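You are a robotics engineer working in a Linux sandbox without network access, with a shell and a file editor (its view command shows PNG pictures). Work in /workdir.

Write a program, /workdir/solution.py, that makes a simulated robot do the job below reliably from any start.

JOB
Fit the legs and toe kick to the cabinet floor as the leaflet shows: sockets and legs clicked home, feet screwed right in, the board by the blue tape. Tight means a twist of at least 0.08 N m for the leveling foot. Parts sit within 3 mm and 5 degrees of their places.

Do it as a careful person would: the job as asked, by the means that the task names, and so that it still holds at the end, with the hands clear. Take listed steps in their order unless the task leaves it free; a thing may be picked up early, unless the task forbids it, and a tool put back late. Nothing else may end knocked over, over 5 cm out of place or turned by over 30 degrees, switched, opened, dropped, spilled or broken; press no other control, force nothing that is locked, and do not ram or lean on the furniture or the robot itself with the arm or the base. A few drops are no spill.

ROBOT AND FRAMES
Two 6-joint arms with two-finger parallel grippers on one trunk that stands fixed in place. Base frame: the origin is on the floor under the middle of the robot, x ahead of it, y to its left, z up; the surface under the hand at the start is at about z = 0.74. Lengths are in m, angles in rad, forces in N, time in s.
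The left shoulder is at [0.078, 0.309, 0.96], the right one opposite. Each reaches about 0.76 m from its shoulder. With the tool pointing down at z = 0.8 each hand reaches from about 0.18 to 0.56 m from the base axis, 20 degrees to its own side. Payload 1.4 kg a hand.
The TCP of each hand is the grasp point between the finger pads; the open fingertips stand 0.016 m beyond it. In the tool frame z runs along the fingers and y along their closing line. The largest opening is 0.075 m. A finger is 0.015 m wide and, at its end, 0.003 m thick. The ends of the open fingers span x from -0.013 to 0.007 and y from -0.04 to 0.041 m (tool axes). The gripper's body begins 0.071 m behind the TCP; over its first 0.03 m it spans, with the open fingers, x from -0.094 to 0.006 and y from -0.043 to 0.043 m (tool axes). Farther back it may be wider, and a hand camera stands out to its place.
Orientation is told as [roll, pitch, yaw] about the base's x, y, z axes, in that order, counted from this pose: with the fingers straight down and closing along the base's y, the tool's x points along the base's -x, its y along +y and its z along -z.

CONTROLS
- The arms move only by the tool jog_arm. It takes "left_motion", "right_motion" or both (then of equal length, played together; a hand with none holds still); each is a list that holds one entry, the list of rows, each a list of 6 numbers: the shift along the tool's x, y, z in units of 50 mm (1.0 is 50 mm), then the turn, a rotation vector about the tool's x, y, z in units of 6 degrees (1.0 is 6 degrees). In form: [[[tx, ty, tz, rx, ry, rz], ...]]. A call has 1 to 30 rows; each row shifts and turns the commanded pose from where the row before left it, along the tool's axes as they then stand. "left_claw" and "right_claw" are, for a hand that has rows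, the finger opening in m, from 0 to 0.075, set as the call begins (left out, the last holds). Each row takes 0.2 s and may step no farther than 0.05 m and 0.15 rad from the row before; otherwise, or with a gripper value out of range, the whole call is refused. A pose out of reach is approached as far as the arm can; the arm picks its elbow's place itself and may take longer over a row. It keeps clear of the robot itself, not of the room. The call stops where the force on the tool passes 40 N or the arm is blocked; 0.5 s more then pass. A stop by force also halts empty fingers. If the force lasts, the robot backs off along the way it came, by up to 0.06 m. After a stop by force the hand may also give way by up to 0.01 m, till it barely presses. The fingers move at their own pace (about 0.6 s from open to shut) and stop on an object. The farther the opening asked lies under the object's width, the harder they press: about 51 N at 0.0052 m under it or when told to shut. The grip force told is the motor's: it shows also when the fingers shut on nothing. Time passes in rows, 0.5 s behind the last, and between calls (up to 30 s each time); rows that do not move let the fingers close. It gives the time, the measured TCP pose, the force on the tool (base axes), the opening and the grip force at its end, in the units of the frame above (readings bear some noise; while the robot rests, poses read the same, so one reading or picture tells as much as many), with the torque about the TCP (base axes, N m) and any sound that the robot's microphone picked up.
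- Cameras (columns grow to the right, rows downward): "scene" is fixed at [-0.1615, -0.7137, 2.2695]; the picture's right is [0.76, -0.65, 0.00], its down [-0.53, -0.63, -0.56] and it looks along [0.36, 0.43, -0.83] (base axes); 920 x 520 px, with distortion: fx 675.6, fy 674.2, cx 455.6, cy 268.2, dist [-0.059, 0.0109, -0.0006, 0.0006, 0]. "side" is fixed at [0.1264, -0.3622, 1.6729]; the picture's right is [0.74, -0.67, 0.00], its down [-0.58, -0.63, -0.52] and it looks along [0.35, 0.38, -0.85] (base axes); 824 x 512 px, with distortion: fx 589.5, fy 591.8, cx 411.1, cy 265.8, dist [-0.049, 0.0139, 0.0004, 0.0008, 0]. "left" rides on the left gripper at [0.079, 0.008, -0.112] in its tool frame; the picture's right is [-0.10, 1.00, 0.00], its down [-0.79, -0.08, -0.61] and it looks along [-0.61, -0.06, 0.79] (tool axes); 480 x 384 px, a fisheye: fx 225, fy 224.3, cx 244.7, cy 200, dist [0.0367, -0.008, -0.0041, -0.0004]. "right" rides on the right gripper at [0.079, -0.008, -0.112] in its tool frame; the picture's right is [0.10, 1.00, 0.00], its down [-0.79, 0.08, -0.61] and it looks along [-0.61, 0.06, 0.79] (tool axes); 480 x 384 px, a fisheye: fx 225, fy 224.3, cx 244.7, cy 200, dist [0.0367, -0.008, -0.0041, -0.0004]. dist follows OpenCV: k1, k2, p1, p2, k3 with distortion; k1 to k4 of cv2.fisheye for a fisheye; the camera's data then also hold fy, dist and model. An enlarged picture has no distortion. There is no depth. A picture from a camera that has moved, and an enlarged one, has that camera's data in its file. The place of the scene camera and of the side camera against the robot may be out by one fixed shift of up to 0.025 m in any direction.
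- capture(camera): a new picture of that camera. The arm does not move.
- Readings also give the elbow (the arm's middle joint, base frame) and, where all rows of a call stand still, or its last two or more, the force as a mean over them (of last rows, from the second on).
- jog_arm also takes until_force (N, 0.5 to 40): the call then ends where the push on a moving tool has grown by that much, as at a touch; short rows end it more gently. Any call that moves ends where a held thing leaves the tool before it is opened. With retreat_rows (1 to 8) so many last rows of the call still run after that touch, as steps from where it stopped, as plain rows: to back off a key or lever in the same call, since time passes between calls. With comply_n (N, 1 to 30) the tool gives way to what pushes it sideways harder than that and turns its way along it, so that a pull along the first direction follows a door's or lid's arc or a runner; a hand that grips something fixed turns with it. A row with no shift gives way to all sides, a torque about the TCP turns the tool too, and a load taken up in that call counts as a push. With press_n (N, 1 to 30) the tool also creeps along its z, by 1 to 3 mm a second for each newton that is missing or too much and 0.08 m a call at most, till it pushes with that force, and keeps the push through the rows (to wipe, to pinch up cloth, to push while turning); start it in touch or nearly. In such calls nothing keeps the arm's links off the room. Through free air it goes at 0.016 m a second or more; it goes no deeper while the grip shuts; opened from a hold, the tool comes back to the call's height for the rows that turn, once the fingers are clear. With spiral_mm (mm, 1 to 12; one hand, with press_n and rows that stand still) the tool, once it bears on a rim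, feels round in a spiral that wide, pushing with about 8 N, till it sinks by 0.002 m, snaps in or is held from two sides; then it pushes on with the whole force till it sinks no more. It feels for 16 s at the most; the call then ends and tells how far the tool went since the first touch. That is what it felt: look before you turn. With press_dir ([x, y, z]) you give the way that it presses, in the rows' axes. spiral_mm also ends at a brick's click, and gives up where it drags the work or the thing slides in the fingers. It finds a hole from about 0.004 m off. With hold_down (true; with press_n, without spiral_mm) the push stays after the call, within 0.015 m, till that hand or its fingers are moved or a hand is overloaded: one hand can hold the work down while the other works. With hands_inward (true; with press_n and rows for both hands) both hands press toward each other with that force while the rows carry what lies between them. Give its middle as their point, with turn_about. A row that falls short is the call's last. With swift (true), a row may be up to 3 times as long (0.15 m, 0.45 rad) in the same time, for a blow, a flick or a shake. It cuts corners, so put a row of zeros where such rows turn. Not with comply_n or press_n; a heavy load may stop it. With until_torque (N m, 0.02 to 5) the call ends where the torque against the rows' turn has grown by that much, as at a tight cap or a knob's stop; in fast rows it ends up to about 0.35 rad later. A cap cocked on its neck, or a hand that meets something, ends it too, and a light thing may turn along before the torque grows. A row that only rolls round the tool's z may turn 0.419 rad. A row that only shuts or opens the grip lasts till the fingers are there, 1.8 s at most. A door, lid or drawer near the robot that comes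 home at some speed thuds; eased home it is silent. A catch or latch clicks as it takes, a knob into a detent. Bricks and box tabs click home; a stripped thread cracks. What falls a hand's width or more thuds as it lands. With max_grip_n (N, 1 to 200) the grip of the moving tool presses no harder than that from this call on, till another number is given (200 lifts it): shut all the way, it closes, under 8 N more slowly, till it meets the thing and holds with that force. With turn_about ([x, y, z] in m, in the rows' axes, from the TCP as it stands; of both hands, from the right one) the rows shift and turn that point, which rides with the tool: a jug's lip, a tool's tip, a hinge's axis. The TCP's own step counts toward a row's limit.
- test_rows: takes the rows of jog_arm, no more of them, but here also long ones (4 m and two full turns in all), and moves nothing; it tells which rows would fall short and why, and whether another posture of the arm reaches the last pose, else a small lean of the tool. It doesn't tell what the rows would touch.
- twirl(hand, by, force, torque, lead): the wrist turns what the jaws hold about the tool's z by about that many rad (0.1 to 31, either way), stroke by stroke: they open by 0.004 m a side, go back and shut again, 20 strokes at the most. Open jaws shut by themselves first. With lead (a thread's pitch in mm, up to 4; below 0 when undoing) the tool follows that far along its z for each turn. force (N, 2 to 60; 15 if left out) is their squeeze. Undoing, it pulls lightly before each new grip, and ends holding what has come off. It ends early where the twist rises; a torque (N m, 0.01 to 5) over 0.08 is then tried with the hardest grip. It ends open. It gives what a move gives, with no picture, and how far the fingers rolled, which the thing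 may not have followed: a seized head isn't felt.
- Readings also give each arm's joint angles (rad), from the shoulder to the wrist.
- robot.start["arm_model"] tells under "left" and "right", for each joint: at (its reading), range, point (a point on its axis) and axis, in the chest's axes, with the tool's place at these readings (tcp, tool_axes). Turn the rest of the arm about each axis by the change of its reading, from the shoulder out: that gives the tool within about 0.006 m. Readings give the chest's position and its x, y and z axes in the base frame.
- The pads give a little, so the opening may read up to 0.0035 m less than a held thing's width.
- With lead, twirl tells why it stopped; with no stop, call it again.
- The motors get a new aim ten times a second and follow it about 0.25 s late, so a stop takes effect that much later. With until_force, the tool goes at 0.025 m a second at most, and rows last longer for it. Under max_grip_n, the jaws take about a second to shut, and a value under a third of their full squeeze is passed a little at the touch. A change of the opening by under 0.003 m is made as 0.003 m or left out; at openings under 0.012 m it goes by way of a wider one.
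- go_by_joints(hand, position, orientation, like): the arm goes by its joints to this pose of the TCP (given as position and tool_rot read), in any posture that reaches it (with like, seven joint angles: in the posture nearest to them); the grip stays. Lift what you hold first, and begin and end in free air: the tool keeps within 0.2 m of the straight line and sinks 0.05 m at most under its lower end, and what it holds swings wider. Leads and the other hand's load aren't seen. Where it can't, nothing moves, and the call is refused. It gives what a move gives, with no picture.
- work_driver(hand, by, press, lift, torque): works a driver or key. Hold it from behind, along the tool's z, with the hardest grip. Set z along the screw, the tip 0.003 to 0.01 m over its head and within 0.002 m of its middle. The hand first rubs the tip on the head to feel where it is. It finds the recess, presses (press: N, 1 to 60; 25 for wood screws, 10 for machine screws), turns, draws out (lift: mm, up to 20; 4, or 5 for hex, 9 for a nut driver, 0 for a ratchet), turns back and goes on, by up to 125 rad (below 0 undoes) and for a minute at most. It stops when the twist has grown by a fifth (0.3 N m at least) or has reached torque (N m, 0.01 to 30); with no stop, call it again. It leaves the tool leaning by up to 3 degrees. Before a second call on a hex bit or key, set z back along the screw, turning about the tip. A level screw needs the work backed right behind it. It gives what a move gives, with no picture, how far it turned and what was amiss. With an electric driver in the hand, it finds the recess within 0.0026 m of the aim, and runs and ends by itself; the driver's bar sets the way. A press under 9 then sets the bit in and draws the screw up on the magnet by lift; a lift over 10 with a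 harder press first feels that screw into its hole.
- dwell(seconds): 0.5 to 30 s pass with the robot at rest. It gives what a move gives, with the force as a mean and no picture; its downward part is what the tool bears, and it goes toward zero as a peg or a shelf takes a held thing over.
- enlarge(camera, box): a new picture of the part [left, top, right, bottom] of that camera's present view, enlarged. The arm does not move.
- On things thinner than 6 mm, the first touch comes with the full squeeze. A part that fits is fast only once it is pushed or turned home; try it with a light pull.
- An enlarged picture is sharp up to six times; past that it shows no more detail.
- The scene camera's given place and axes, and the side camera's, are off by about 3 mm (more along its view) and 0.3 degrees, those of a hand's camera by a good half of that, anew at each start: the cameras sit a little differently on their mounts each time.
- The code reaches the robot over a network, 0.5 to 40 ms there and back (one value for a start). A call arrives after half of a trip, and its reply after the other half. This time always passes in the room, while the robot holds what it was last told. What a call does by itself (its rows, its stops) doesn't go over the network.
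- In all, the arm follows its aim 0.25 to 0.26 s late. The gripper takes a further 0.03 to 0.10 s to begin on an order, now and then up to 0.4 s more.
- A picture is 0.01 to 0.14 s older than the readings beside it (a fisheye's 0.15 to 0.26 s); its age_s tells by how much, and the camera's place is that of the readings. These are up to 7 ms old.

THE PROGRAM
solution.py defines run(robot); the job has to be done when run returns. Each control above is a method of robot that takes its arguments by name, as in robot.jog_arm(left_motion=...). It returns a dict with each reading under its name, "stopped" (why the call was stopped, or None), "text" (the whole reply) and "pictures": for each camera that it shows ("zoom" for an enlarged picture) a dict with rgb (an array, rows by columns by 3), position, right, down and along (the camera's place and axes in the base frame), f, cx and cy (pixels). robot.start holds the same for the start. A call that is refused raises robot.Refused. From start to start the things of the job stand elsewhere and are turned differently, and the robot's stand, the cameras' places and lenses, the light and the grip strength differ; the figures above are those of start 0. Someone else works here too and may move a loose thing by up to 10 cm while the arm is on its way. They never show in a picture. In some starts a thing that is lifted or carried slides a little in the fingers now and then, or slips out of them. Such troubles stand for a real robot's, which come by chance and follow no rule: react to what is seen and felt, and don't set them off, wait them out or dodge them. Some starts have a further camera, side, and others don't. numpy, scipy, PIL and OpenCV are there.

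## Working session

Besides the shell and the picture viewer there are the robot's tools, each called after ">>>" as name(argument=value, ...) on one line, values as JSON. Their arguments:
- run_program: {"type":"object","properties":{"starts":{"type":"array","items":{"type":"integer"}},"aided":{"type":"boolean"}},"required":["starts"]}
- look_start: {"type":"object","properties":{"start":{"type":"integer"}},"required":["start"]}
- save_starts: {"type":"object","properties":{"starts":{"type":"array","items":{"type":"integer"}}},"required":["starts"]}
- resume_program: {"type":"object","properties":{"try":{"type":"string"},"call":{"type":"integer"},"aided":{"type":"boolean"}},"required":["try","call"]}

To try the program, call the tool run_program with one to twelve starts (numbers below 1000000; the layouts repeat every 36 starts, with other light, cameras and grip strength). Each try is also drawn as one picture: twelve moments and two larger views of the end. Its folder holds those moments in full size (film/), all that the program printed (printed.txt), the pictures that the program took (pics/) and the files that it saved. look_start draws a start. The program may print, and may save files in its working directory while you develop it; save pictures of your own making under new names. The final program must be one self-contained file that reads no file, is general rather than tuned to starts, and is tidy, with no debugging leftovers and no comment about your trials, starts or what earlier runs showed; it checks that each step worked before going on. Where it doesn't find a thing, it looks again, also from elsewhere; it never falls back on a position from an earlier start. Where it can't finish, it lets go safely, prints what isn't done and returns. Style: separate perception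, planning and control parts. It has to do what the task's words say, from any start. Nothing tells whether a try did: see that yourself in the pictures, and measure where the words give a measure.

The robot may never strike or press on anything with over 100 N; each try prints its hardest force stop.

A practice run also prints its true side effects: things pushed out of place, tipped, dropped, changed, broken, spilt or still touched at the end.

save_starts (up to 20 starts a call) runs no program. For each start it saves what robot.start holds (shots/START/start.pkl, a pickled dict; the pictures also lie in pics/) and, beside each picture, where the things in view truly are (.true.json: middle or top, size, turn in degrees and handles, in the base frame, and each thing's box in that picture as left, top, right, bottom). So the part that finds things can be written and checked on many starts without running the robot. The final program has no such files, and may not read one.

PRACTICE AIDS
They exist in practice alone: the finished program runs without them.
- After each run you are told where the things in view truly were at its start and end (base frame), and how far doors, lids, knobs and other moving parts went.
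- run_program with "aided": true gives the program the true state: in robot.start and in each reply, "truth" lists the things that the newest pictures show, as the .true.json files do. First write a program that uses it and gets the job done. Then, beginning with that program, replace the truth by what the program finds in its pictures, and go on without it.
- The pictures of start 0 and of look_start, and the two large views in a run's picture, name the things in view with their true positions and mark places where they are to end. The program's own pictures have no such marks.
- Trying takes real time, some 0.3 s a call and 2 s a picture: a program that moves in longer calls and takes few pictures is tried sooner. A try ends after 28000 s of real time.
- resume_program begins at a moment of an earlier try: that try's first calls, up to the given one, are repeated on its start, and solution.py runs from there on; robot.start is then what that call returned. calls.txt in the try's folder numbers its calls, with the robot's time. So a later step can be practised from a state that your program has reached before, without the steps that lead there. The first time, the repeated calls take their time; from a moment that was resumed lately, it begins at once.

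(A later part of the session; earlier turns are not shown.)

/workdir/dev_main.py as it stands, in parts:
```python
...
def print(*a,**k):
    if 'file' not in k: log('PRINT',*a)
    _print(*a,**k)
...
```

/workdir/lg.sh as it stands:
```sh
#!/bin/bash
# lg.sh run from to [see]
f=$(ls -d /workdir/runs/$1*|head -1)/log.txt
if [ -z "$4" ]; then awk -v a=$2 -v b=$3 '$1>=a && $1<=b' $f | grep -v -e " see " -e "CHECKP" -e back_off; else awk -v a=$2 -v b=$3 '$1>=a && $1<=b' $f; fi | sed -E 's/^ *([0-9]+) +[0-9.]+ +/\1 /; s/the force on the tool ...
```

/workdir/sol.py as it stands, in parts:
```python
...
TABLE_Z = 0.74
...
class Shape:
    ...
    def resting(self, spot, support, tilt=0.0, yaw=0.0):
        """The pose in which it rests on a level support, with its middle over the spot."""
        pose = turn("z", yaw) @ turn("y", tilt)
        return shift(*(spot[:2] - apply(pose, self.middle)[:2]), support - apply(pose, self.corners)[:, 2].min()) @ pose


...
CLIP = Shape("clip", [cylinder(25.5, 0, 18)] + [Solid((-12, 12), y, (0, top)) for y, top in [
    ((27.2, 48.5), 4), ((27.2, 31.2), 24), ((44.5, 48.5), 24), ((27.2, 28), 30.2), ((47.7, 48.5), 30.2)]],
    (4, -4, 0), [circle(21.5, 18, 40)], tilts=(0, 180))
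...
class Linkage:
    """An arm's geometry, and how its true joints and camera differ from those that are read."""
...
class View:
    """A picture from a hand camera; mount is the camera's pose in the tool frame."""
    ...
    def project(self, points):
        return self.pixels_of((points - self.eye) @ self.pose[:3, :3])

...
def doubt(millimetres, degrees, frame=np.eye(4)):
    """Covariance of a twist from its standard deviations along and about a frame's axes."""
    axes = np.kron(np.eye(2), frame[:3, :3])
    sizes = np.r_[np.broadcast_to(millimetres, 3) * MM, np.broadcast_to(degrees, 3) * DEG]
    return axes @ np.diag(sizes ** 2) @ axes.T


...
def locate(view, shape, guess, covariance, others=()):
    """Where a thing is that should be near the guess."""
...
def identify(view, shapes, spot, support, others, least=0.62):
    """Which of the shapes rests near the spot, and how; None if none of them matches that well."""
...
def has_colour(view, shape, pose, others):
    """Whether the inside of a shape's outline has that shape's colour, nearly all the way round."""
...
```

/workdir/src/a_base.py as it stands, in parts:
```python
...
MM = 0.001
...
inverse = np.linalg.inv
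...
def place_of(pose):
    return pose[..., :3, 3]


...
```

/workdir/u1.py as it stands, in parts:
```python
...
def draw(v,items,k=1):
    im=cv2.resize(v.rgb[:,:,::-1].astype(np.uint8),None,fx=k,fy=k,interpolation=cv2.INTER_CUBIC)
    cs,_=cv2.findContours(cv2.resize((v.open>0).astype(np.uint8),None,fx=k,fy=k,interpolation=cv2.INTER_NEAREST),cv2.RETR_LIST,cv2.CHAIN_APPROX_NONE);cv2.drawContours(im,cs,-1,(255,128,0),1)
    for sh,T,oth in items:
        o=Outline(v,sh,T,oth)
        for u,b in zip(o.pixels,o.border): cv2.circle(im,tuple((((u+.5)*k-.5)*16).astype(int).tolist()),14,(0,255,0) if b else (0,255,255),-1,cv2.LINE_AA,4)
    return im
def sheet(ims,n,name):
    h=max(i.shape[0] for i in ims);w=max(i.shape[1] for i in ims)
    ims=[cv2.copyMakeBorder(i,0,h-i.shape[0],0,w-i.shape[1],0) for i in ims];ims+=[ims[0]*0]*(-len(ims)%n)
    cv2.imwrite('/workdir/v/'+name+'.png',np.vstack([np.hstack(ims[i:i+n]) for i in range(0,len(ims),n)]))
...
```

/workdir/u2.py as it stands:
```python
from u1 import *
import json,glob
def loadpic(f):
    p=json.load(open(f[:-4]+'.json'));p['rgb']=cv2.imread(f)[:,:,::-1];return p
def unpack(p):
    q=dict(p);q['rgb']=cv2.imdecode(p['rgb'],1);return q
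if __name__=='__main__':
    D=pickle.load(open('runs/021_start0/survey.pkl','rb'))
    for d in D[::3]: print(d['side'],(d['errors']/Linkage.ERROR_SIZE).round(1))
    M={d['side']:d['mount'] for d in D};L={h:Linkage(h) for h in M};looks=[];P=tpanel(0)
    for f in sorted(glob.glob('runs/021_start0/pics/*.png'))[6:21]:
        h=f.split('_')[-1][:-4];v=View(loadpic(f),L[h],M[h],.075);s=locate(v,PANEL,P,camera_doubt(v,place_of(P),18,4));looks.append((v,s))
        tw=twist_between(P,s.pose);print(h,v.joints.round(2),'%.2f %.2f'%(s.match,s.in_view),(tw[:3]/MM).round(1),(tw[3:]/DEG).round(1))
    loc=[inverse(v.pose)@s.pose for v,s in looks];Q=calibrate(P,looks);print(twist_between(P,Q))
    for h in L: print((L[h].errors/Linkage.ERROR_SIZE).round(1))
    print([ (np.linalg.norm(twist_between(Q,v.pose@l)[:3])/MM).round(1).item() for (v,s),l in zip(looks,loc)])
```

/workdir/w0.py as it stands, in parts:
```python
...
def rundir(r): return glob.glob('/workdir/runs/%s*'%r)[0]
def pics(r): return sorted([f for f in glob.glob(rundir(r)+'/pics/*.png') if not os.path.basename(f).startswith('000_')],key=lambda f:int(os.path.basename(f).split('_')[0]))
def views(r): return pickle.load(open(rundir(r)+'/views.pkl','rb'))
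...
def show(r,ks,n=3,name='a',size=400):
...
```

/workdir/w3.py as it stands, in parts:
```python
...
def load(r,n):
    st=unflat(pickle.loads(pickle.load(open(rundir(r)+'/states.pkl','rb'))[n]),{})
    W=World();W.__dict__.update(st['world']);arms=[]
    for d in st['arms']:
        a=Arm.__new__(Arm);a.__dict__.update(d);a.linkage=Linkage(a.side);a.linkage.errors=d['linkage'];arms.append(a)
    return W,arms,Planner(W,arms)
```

View /workdir/v/a.png

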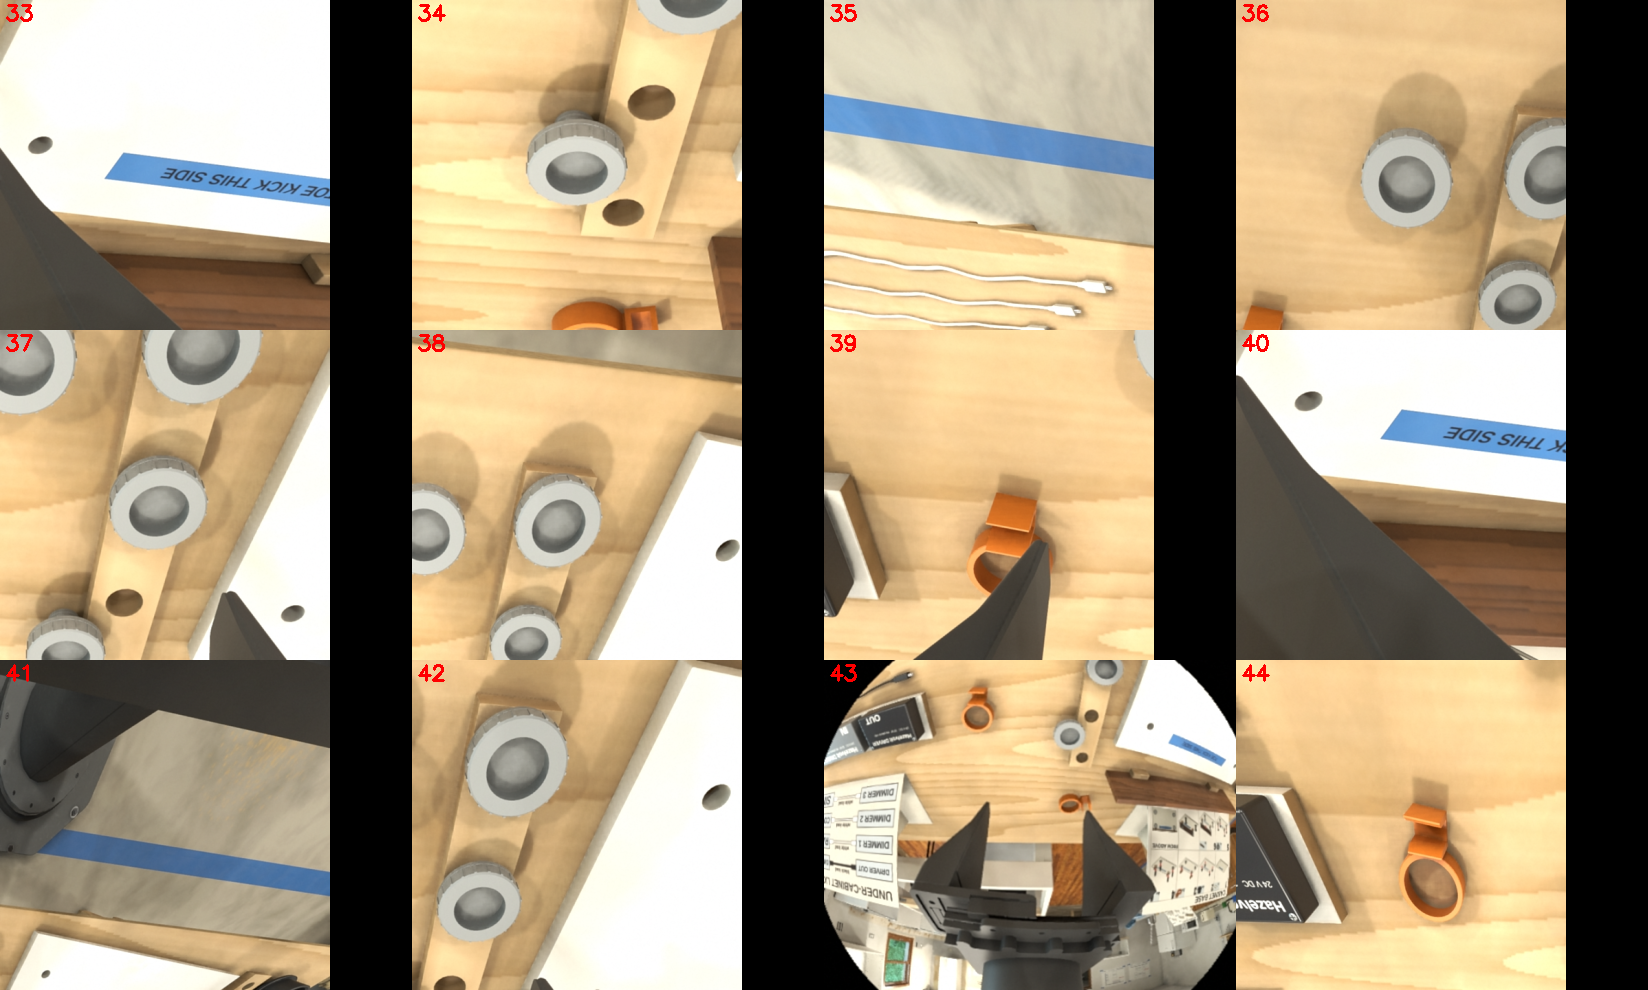

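```bash
cd /workdir; cat > x21.py <<'E'
from w0 import *
import sol
r='031_start21';P=pics(r)
st=pickle.load(open(rundir(r)+'/states.pkl','rb'));st=dict(pickle.loads(st[min(st)])[1]);A={dict(a[1])['side']:dict(a[1]) for a in st['arms']}
spot=np.array([.765,-.2,.762]);ims=[]
for k,f in enumerate(P[:147]):
    p=loadpic(f);h='left' if p['position'][1]>.08 else 'right'
    L=Linkage(h);L.errors=A[h]['linkage'];v=View(p,L,A[h]['mount'],.075)
    u=v.project(spot)
    if (u>0).all() and (u<v.size).all() and 'zoom' in f:
        t=identify(v,[CLIP],spot,TABLE_Z,[],0.3)
        x=max((locate(v,CLIP,CLIP.resting(spot,TABLE_Z,0,y),doubt((12,12,3),(2,2,20))) for y in np.arange(8)*np.pi/4),key=lambda s:s.match+s.detail)
        print(k+1,h,u.round(),t and t.middle,'m%.2f d%.2f v%.2f'%(x.match,x.detail,x.in_view),has_colour(v,CLIP,x.pose,[]));ims.append(draw(v,[(CLIP,x.pose,[])],330/v.size[1]))
sheet(ims[:8],4,'a')
E
OMP_NUM_THREADS=1 python x21.py
```

```text
78 left [222. 475.] None m0.00 d0.00 v0.00 False
82 left [ 79. 397.] None m0.29 d0.22 v1.00 False
83 left [316. 444.] None m0.32 d0.27 v1.00 False
93 left [448. 421.] None m0.56 d0.47 v0.60 False
```

View /workdir/v/a.png

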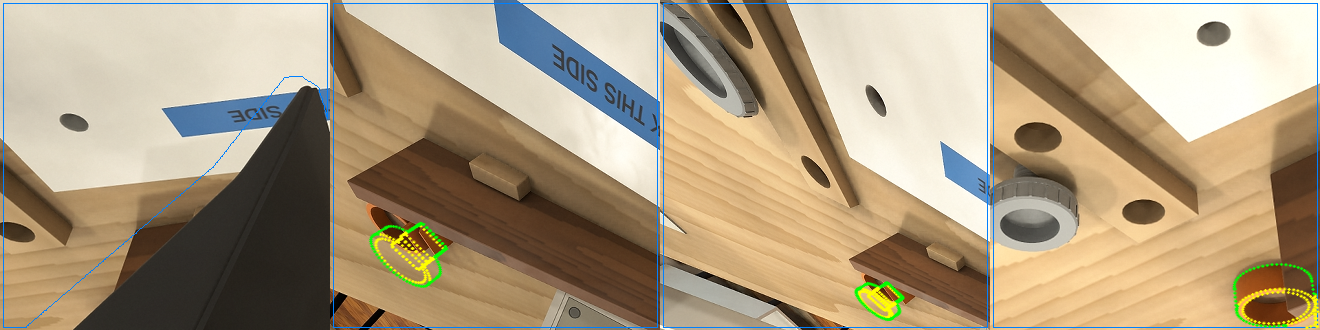

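```bash
cd /workdir; cat > x22.py <<'E'
from w0 import *
import sys
for d in sorted(glob.glob('runs/030*')+glob.glob('runs/031*')):
    st=pickle.load(open(d+'/states.pkl','rb'));st=dict(pickle.loads(st[min(st)])[1]);W=dict(st['world'][1]);P=W['panel'][3]['pose']
    print(d[5:],[(place_of(inverse(P)@f[3]['pose'])/MM).round().tolist() for f in W['fixtures'] if f[3]['shape'][1]=='leaflet'],[(place_of(inverse(P)@f[3]['pose'])/MM).round().tolist()[:2] for f in W['loose'] if f[3]['shape'][1] in('board','clip')])
E
python x22.py; ./lg.sh 031_start25 0 3000 | grep -n -B3 -A3 -e "no foot" -e "not where it was" | cut -c1-130 | head -70
```

```text
030_start25 [[33.0, 217.0, -7.0]] [[-8.0, 176.0], [451.0, 77.0], [399.0, -56.0]]
030_start37 [[-80.0, 219.0, 0.0], [119.0, 205.0, 0.0]] []
030_start38 [[-34.0, 284.0, -8.0]] [[20.0, 203.0], [401.0, -0.0], [460.0, 102.0]]
030_start42 [[40.0, 266.0, -7.0]] [[14.0, 185.0], [363.0, -45.0], [464.0, 71.0]]
030_start44 [[-2.0, 252.0, -6.0]] [[-25.0, 192.0], [458.0, 197.0], [427.0, 6.0]]
030_start46 [[86.0, 256.0, -5.0]] [[-25.0, 190.0], [326.0, 164.0], [432.0, -69.0]]
030_start47 [[-70.0, 222.0, -3.0]] [[-2.0, 188.0], [390.0, 35.0], [381.0, -80.0]]
030_start51 [[9.0, 238.0, -7.0]] [[12.0, 181.0], [487.0, -42.0], [362.0, -34.0]]
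030_start53 [[-95.0, 216.0, 0.0], [105.0, 210.0, 0.0]] []
030_start57 [[-115.0, 236.0, 0.0], [85.0, 252.0, 0.0]] [[-12.0, 199.0], [452.0, 106.0], [-210.0, 197.0]]
030_start63 [[85.0, 252.0, -5.0]] [[14.0, 204.0], [468.0, -53.0], [380.0, -38.0]]
030_start64 [[-21.0, 235.0, -7.0]] [[-3.0, 188.0], [357.0, 243.0], [269.0, 281.0]]
031_start0 [[27.0, 261.0, -6.0]] [[-27.0, 206.0], [475.0, 27.0], [367.0, -114.0]]
031_start21 [[-114.0, 216.0, 0.0], [86.0, 230.0, 0.0]] [[-11.0, 178.0], [453.0, 110.0]]
031_start23 [[33.0, 286.0, -5.0]] [[-9.0, 224.0], [374.0, -13.0], [314.0, 248.0]]
031_start25 [[31.0, 219.0, -7.0]] [[-9.0, 176.0], [451.0, 77.0], [398.0, -56.0]]
031_start27 [[83.0, 255.0, -5.0]] [[12.0, 204.0], [467.0, -54.0], [380.0, -38.0]]
031_start5 [[-83.0, 276.0, -7.0]] [[-2.0, 207.0], [368.0, 234.0], [458.0, 135.0]]
147-398 go > 26.7/20N d 27.3 off[3.1 -0.0 -0.0][0.1 -0.1 0.3] F[-1. 1. 23.] T[ 0.06 0.08 -0.01]
148-398 let_go left 0.0520
149-402 take left leg@[202.2 574.6 759.7]/90 c3.8 lean40 al50 final
150:407 PRINT Setback: a leg is not where it was.
151-413 check_panel
152-416 check_panel > [324.7 208.8 758.0]-88.6
153-416 find_missing
--
445-1011 foot_height > h 1.5 off[0.2 -0.8] T:c(-0 12 20 t0 y0) l(-1 -0 45 t0 y-73) s(-1 -0 8 t0 y-7) f(-1 -0 80 t0 y27)
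446-1011 miss > @0 [-0.3 -1.0 0.9][-0.1 -0.1 -0.2]
447-1012 take right foot@[188.5 -210.8 761.5]/2 c0.0 lean2 al0 final
448:1015 PRINT Setback: a foot is not where it was.
449-1019 check_panel
450-1022 check_panel > [324.1 206.5 758.2]-88.4
451-1022 find_missing
--
536-1273 foot_height > h 1.8 off[-1.4 -0.2] T:s(-0 -1 9 t0 y97) f(-0 -1 80 t0 y103) l(-0 -1 45 t0 y-68)
537-1273 miss > @0 [-2.4 0.1 -1.4][0.2 -0.1 -0.3]
538-1277 find_missing
539:1383 PRINT Setback: no foot is at hand.
540-1387 check_panel
541-1389 check_panel > [324.3 207.8 758.1]-88.1
542-1392 find_missing
543:1500 PRINT Setback: no foot is at hand.
544-1504 check_panel
545-1506 check_panel > [324.2 207.8 758.1]-88.1
546-1509 find_missing
--
635-1724 foot_height > h 1.0 off[0.9 -1.1] T:s(-0 1 9 t0 y-164) f(1 -0 80 t0 y-76) l(-0 -0 45 t0 y-175)
636-1724 miss > @0 [0.0 3.5 -0.5][0.1 0.2 0.1]
637-1725 take_board left board@[500.6 224.4 783.6]/0 c0.4 lean0 al0 final 18
638:1728 PRINT Setback: a board is not where it was.
639-1732 check_panel
640-1734 check_panel > [324.1 206.5 758.2]-88.4
641-1734 find_board
642-1736 take_board left board@[500.6 222.9 783.6]/0 c0.6 lean0 al0 final 30
643:1738 PRINT Setback: a board is not where it was.
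644-1742 check_panel
645-1745 check_panel > [323.7 206.3 758.0]-88.3
646-1745 find_board
647-1747 take_board left board@[500.6 222.8 783.7]/0 c0.4 lean0 al0 final 42
648:1749 PRINT Setback: a board is not where it was.
649-1753 check_panel
650-1755 check_panel > [323.8 206.2 758.3]-88.4
651-1755 find_board
652-1757 take_board left board@[500.1 222.5 783.8]/0 c0.7 lean0 al0 final 54
653:1759 PRINT Setback: a board is not where it was.
654-1763 check_panel
655-1765 check_panel > [323.8 206.0 758.3]-88.4
656-1765 find_board
657-1767 take_board left board@[500.6 222.9 783.5]/0 c0.5 lean0 al0 final 66
658:1769 PRINT Setback: a board is not where it was.
659-1773 check_panel
660-1775 check_panel > [323.5 206.3 757.3]-88.3
661-1775 find_board
662-1777 take_board left board@[500.6 222.9 783.4]/0 c0.5 lean10 al10 final 78
663:1779 PRINT Setback: a board is not where it was.
664-1783 check_panel
665-1785 check_panel > [324.4 206.6 758.0]-88.1
666-1785 find_board
667-1787 take_board left board@[500.3 222.4 783.6]/0 c0.6 lean0 al0 final 90
668:1789 PRINT Setback: a board is not where it was.
669-1793 check_panel
670-1795 check_panel > [324.1 205.7 758.2]-88.4
671-1795 find_board
672-1797 take_board left board@[500.4 223.0 783.7]/0 c0.6 lean0 al0 final 102
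673:1799 PRINT Setback: a board is not where it was.
674-1804 PRINT Not done: the board.
```

```bash
cd /workdir; ./lg.sh 031_start25 400 407 1; ./lg.sh 031_start25 1012 1015 1; python - <<'E'
from w0 import *
V=views('031_start25');ks=sorted({d['pic'] for d in V if 403<=d['n']<=407 or 1013<=d['n']<=1015});print(ks)
show('031_start25',ks,4,'b',330)
a=cv2.imread('v/b.png');ims=[cv2.resize(cv2.imread(pics(r)[k-1]),(600,480)) for r,k in (('031_start21',21),('030_start57',21))]
sheet([a,np.hstack(ims)],1,'a')
E
```

```text
402 CHECKPOINT leg left tape-side
402 take left leg@[202.2 574.6 759.7]/90 c3.8 lean40 al50 final
405 see #211 leg m0.92 d0.92 v1.00 [-5.4 1.9 0.9][0.1 0.2 0.5]
407 see #212 leg m0.34 d0.29 v1.00 [-0.0 -2.5 -0.2][-0.2 0.0 -0.3]
407 PRINT Setback: a leg is not where it was.
407 back_off left
1012 CHECKPOINT foot right plain
1012 take right foot@[188.5 -210.8 761.5]/2 c0.0 lean2 al0 final
1015 see #513 foot m0.00 d0.00 v0.00 [0.0 0.0 0.0][0.0 -0.0 -0.0]
1015 PRINT Setback: a foot is not where it was.
1015 back_off left
[211, 212, 513]
```

View /workdir/v/a.png

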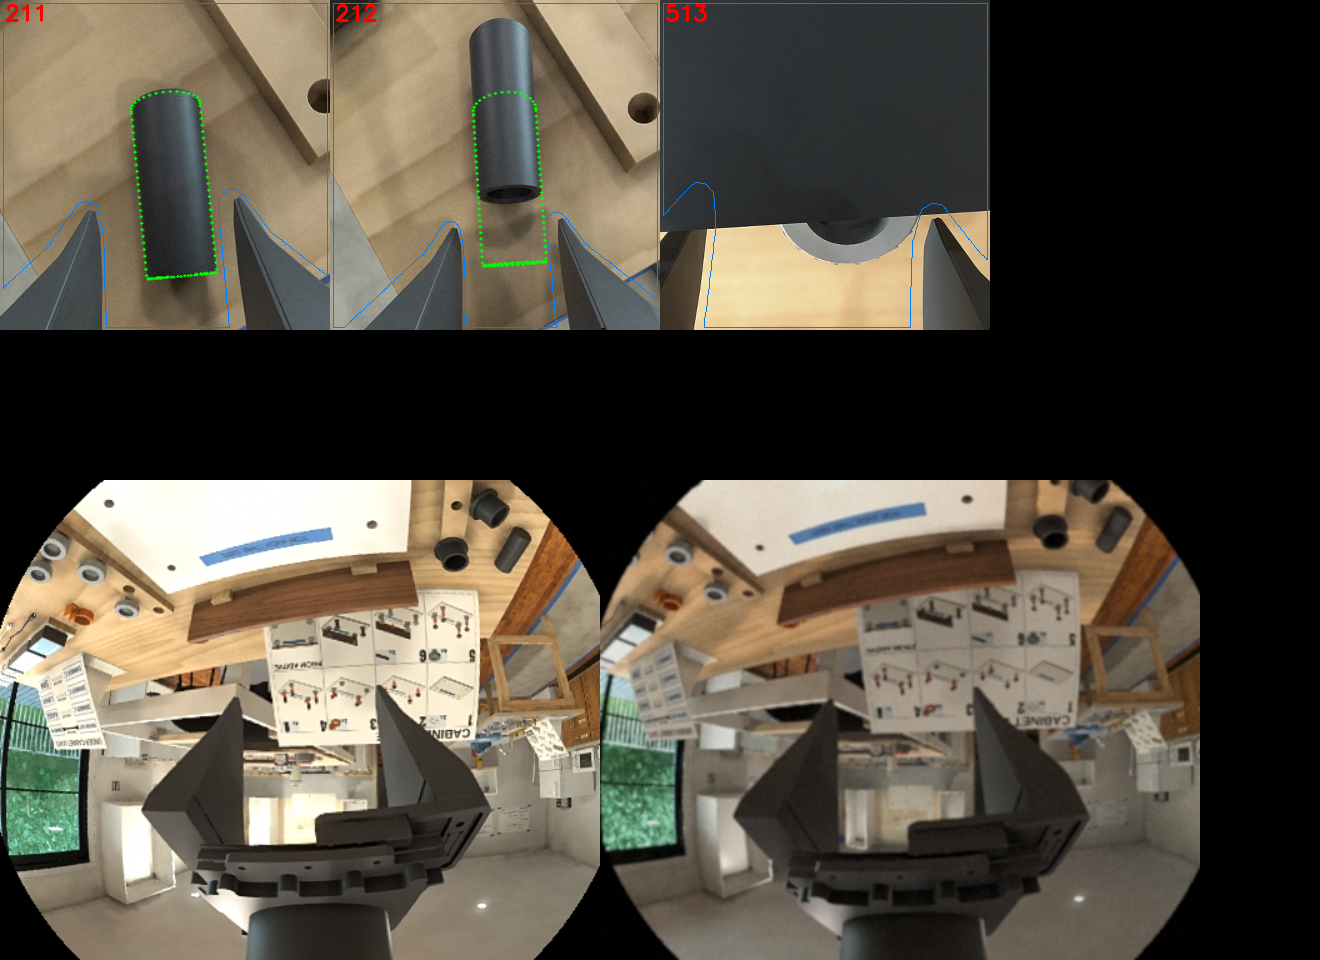

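```bash
cd /workdir; for s in 0 25; do grep -B2 -A1 "snap" runs/031_start$s/log.txt | grep -v see | sed -E 's/^ *([0-9]+) +[0-9.]+ +/\1 /; s/ +/ /g; s/off\[.*F\[/F[/; s/T\[.*//' | tr '\n' '|' | sed 's/--/\n/g' | cut -c1-210 | head -8; done
```

```text
112 go > 11.0/5N d 9.6 F[-2. 2. 8.] |113 go > 9.6/10N d 9.7 F[-2. 2. 12.] |114 ! | snap [[-1.8, 1.3, 15.5]]|114 go > 9.7/15N d 12.6 F[-2. 1. 15.] |
|142 go > 11.6/10N d 11.8 F[ 2. 0. 11.] |143 go > 11.8/15N d 13.6 F[-1. -0. 14.] |144 ! | snap [[-1.2, 0.0, 20.8]]|144 go > 13.6/20N d 14.8 F[-1. 0. 20.] |
|172 go > 13.9/10N d 14.2 F[-1. 1. 13.] |173 go > 14.2/15N d 16.2 F[ 0. 0. 15.] |174 ! | snap [[1.2, 0.0, 23.0]]|174 go > 16.2/20N d 18.0 F[ 1. 0. 23.] |
|208 go > 14.5/5N d 15.2 F[-4. 0. 13.] |209 go > 15.2/10N d 16.6 F[-1. 0. 16.] |210 ! | snap [[-1.9, 0.7, 19.6]]|210 go > 16.6/15N d 18.7 F[-2. 0. 20.] |
189 go > 13.6/10N d 13.6 F[ 1. -0. 13.] |190 go > 13.6/15N d 14.6 F[ 0. -1. 18.] |191 ! | snap [[0.3, 0.3, 19.9]]|191 go > 14.6/20N d 16.8 F[ 0. -0. 19.] |
|219 go > 14.0/10N d 14.4 F[-1. -0. 13.] |220 go > 14.4/15N d 16.6 F[-0. -0. 15.] |221 ! | snap [[0.8, -0.5, 20.1]]|221 go > 16.6/20N d 17.9 F[-0. -0. 20.] |
|253 go > 13.5/15N d 13.9 F[ 0. -0. 16.] |254 go > 13.9/20N d 15.8 F[-1. 1. 17.] |255 ! | snap [[-0.1, -0.4, 23.6]]|255 go > 15.8/25N d 17.9 F[-1. 0. 25.] |
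|281 go > 14.3/15N d 14.5 F[ 0. -0. 14.] |282 go > 14.5/20N d 15.0 F[-0. -0. 15.] |283 ! | snap [[-2.1, -0.6, 13.5]]|283 go > 15.0/25N d 17.0 F[-1. -1. 14.] |
|396 go > 25.7/10N d 25.9 F[-0. -0. 15.] |397 go > 25.9/15N d 26.7 F[ 1. -0. 19.] |398 ! | snap [[-2.0, 0.4, 22.3]]|398 go > 26.7/20N d 27.3 F[-1. 1. 23.] |
|550 go > 26.3/15N d 27.8 F[-0. -0. 15.] |551 go > 27.8/20N d 31.6 F[ 1. 0. 18.] |552 ! | snap [[-6.8, -2.1, 32.4]]|552 go > 31.6/25N d 35.1 F[-7. -2. 33.] |
|580 go > 29.2/10N d 30.7 F[-2. 1. 10.] |581 go > 30.7/15N d 31.6 F[ 1. 1. 15.] |582 ! | snap [[-1.1, 2.9, 21.5]]|582 go > 31.6/20N d 33.7 F[-1. 3. 22.] |
|634 go > 26.4/5N d 26.3 F[-1. -1. 9.] |635 go > 26.3/10N d 26.3 F[-1. -3. 14.] |636 ! | snap [[-1.9, -2.8, 19.2]]|636 go > 26.3/15N d 27.9 F[-2. -4. 19.] |
```

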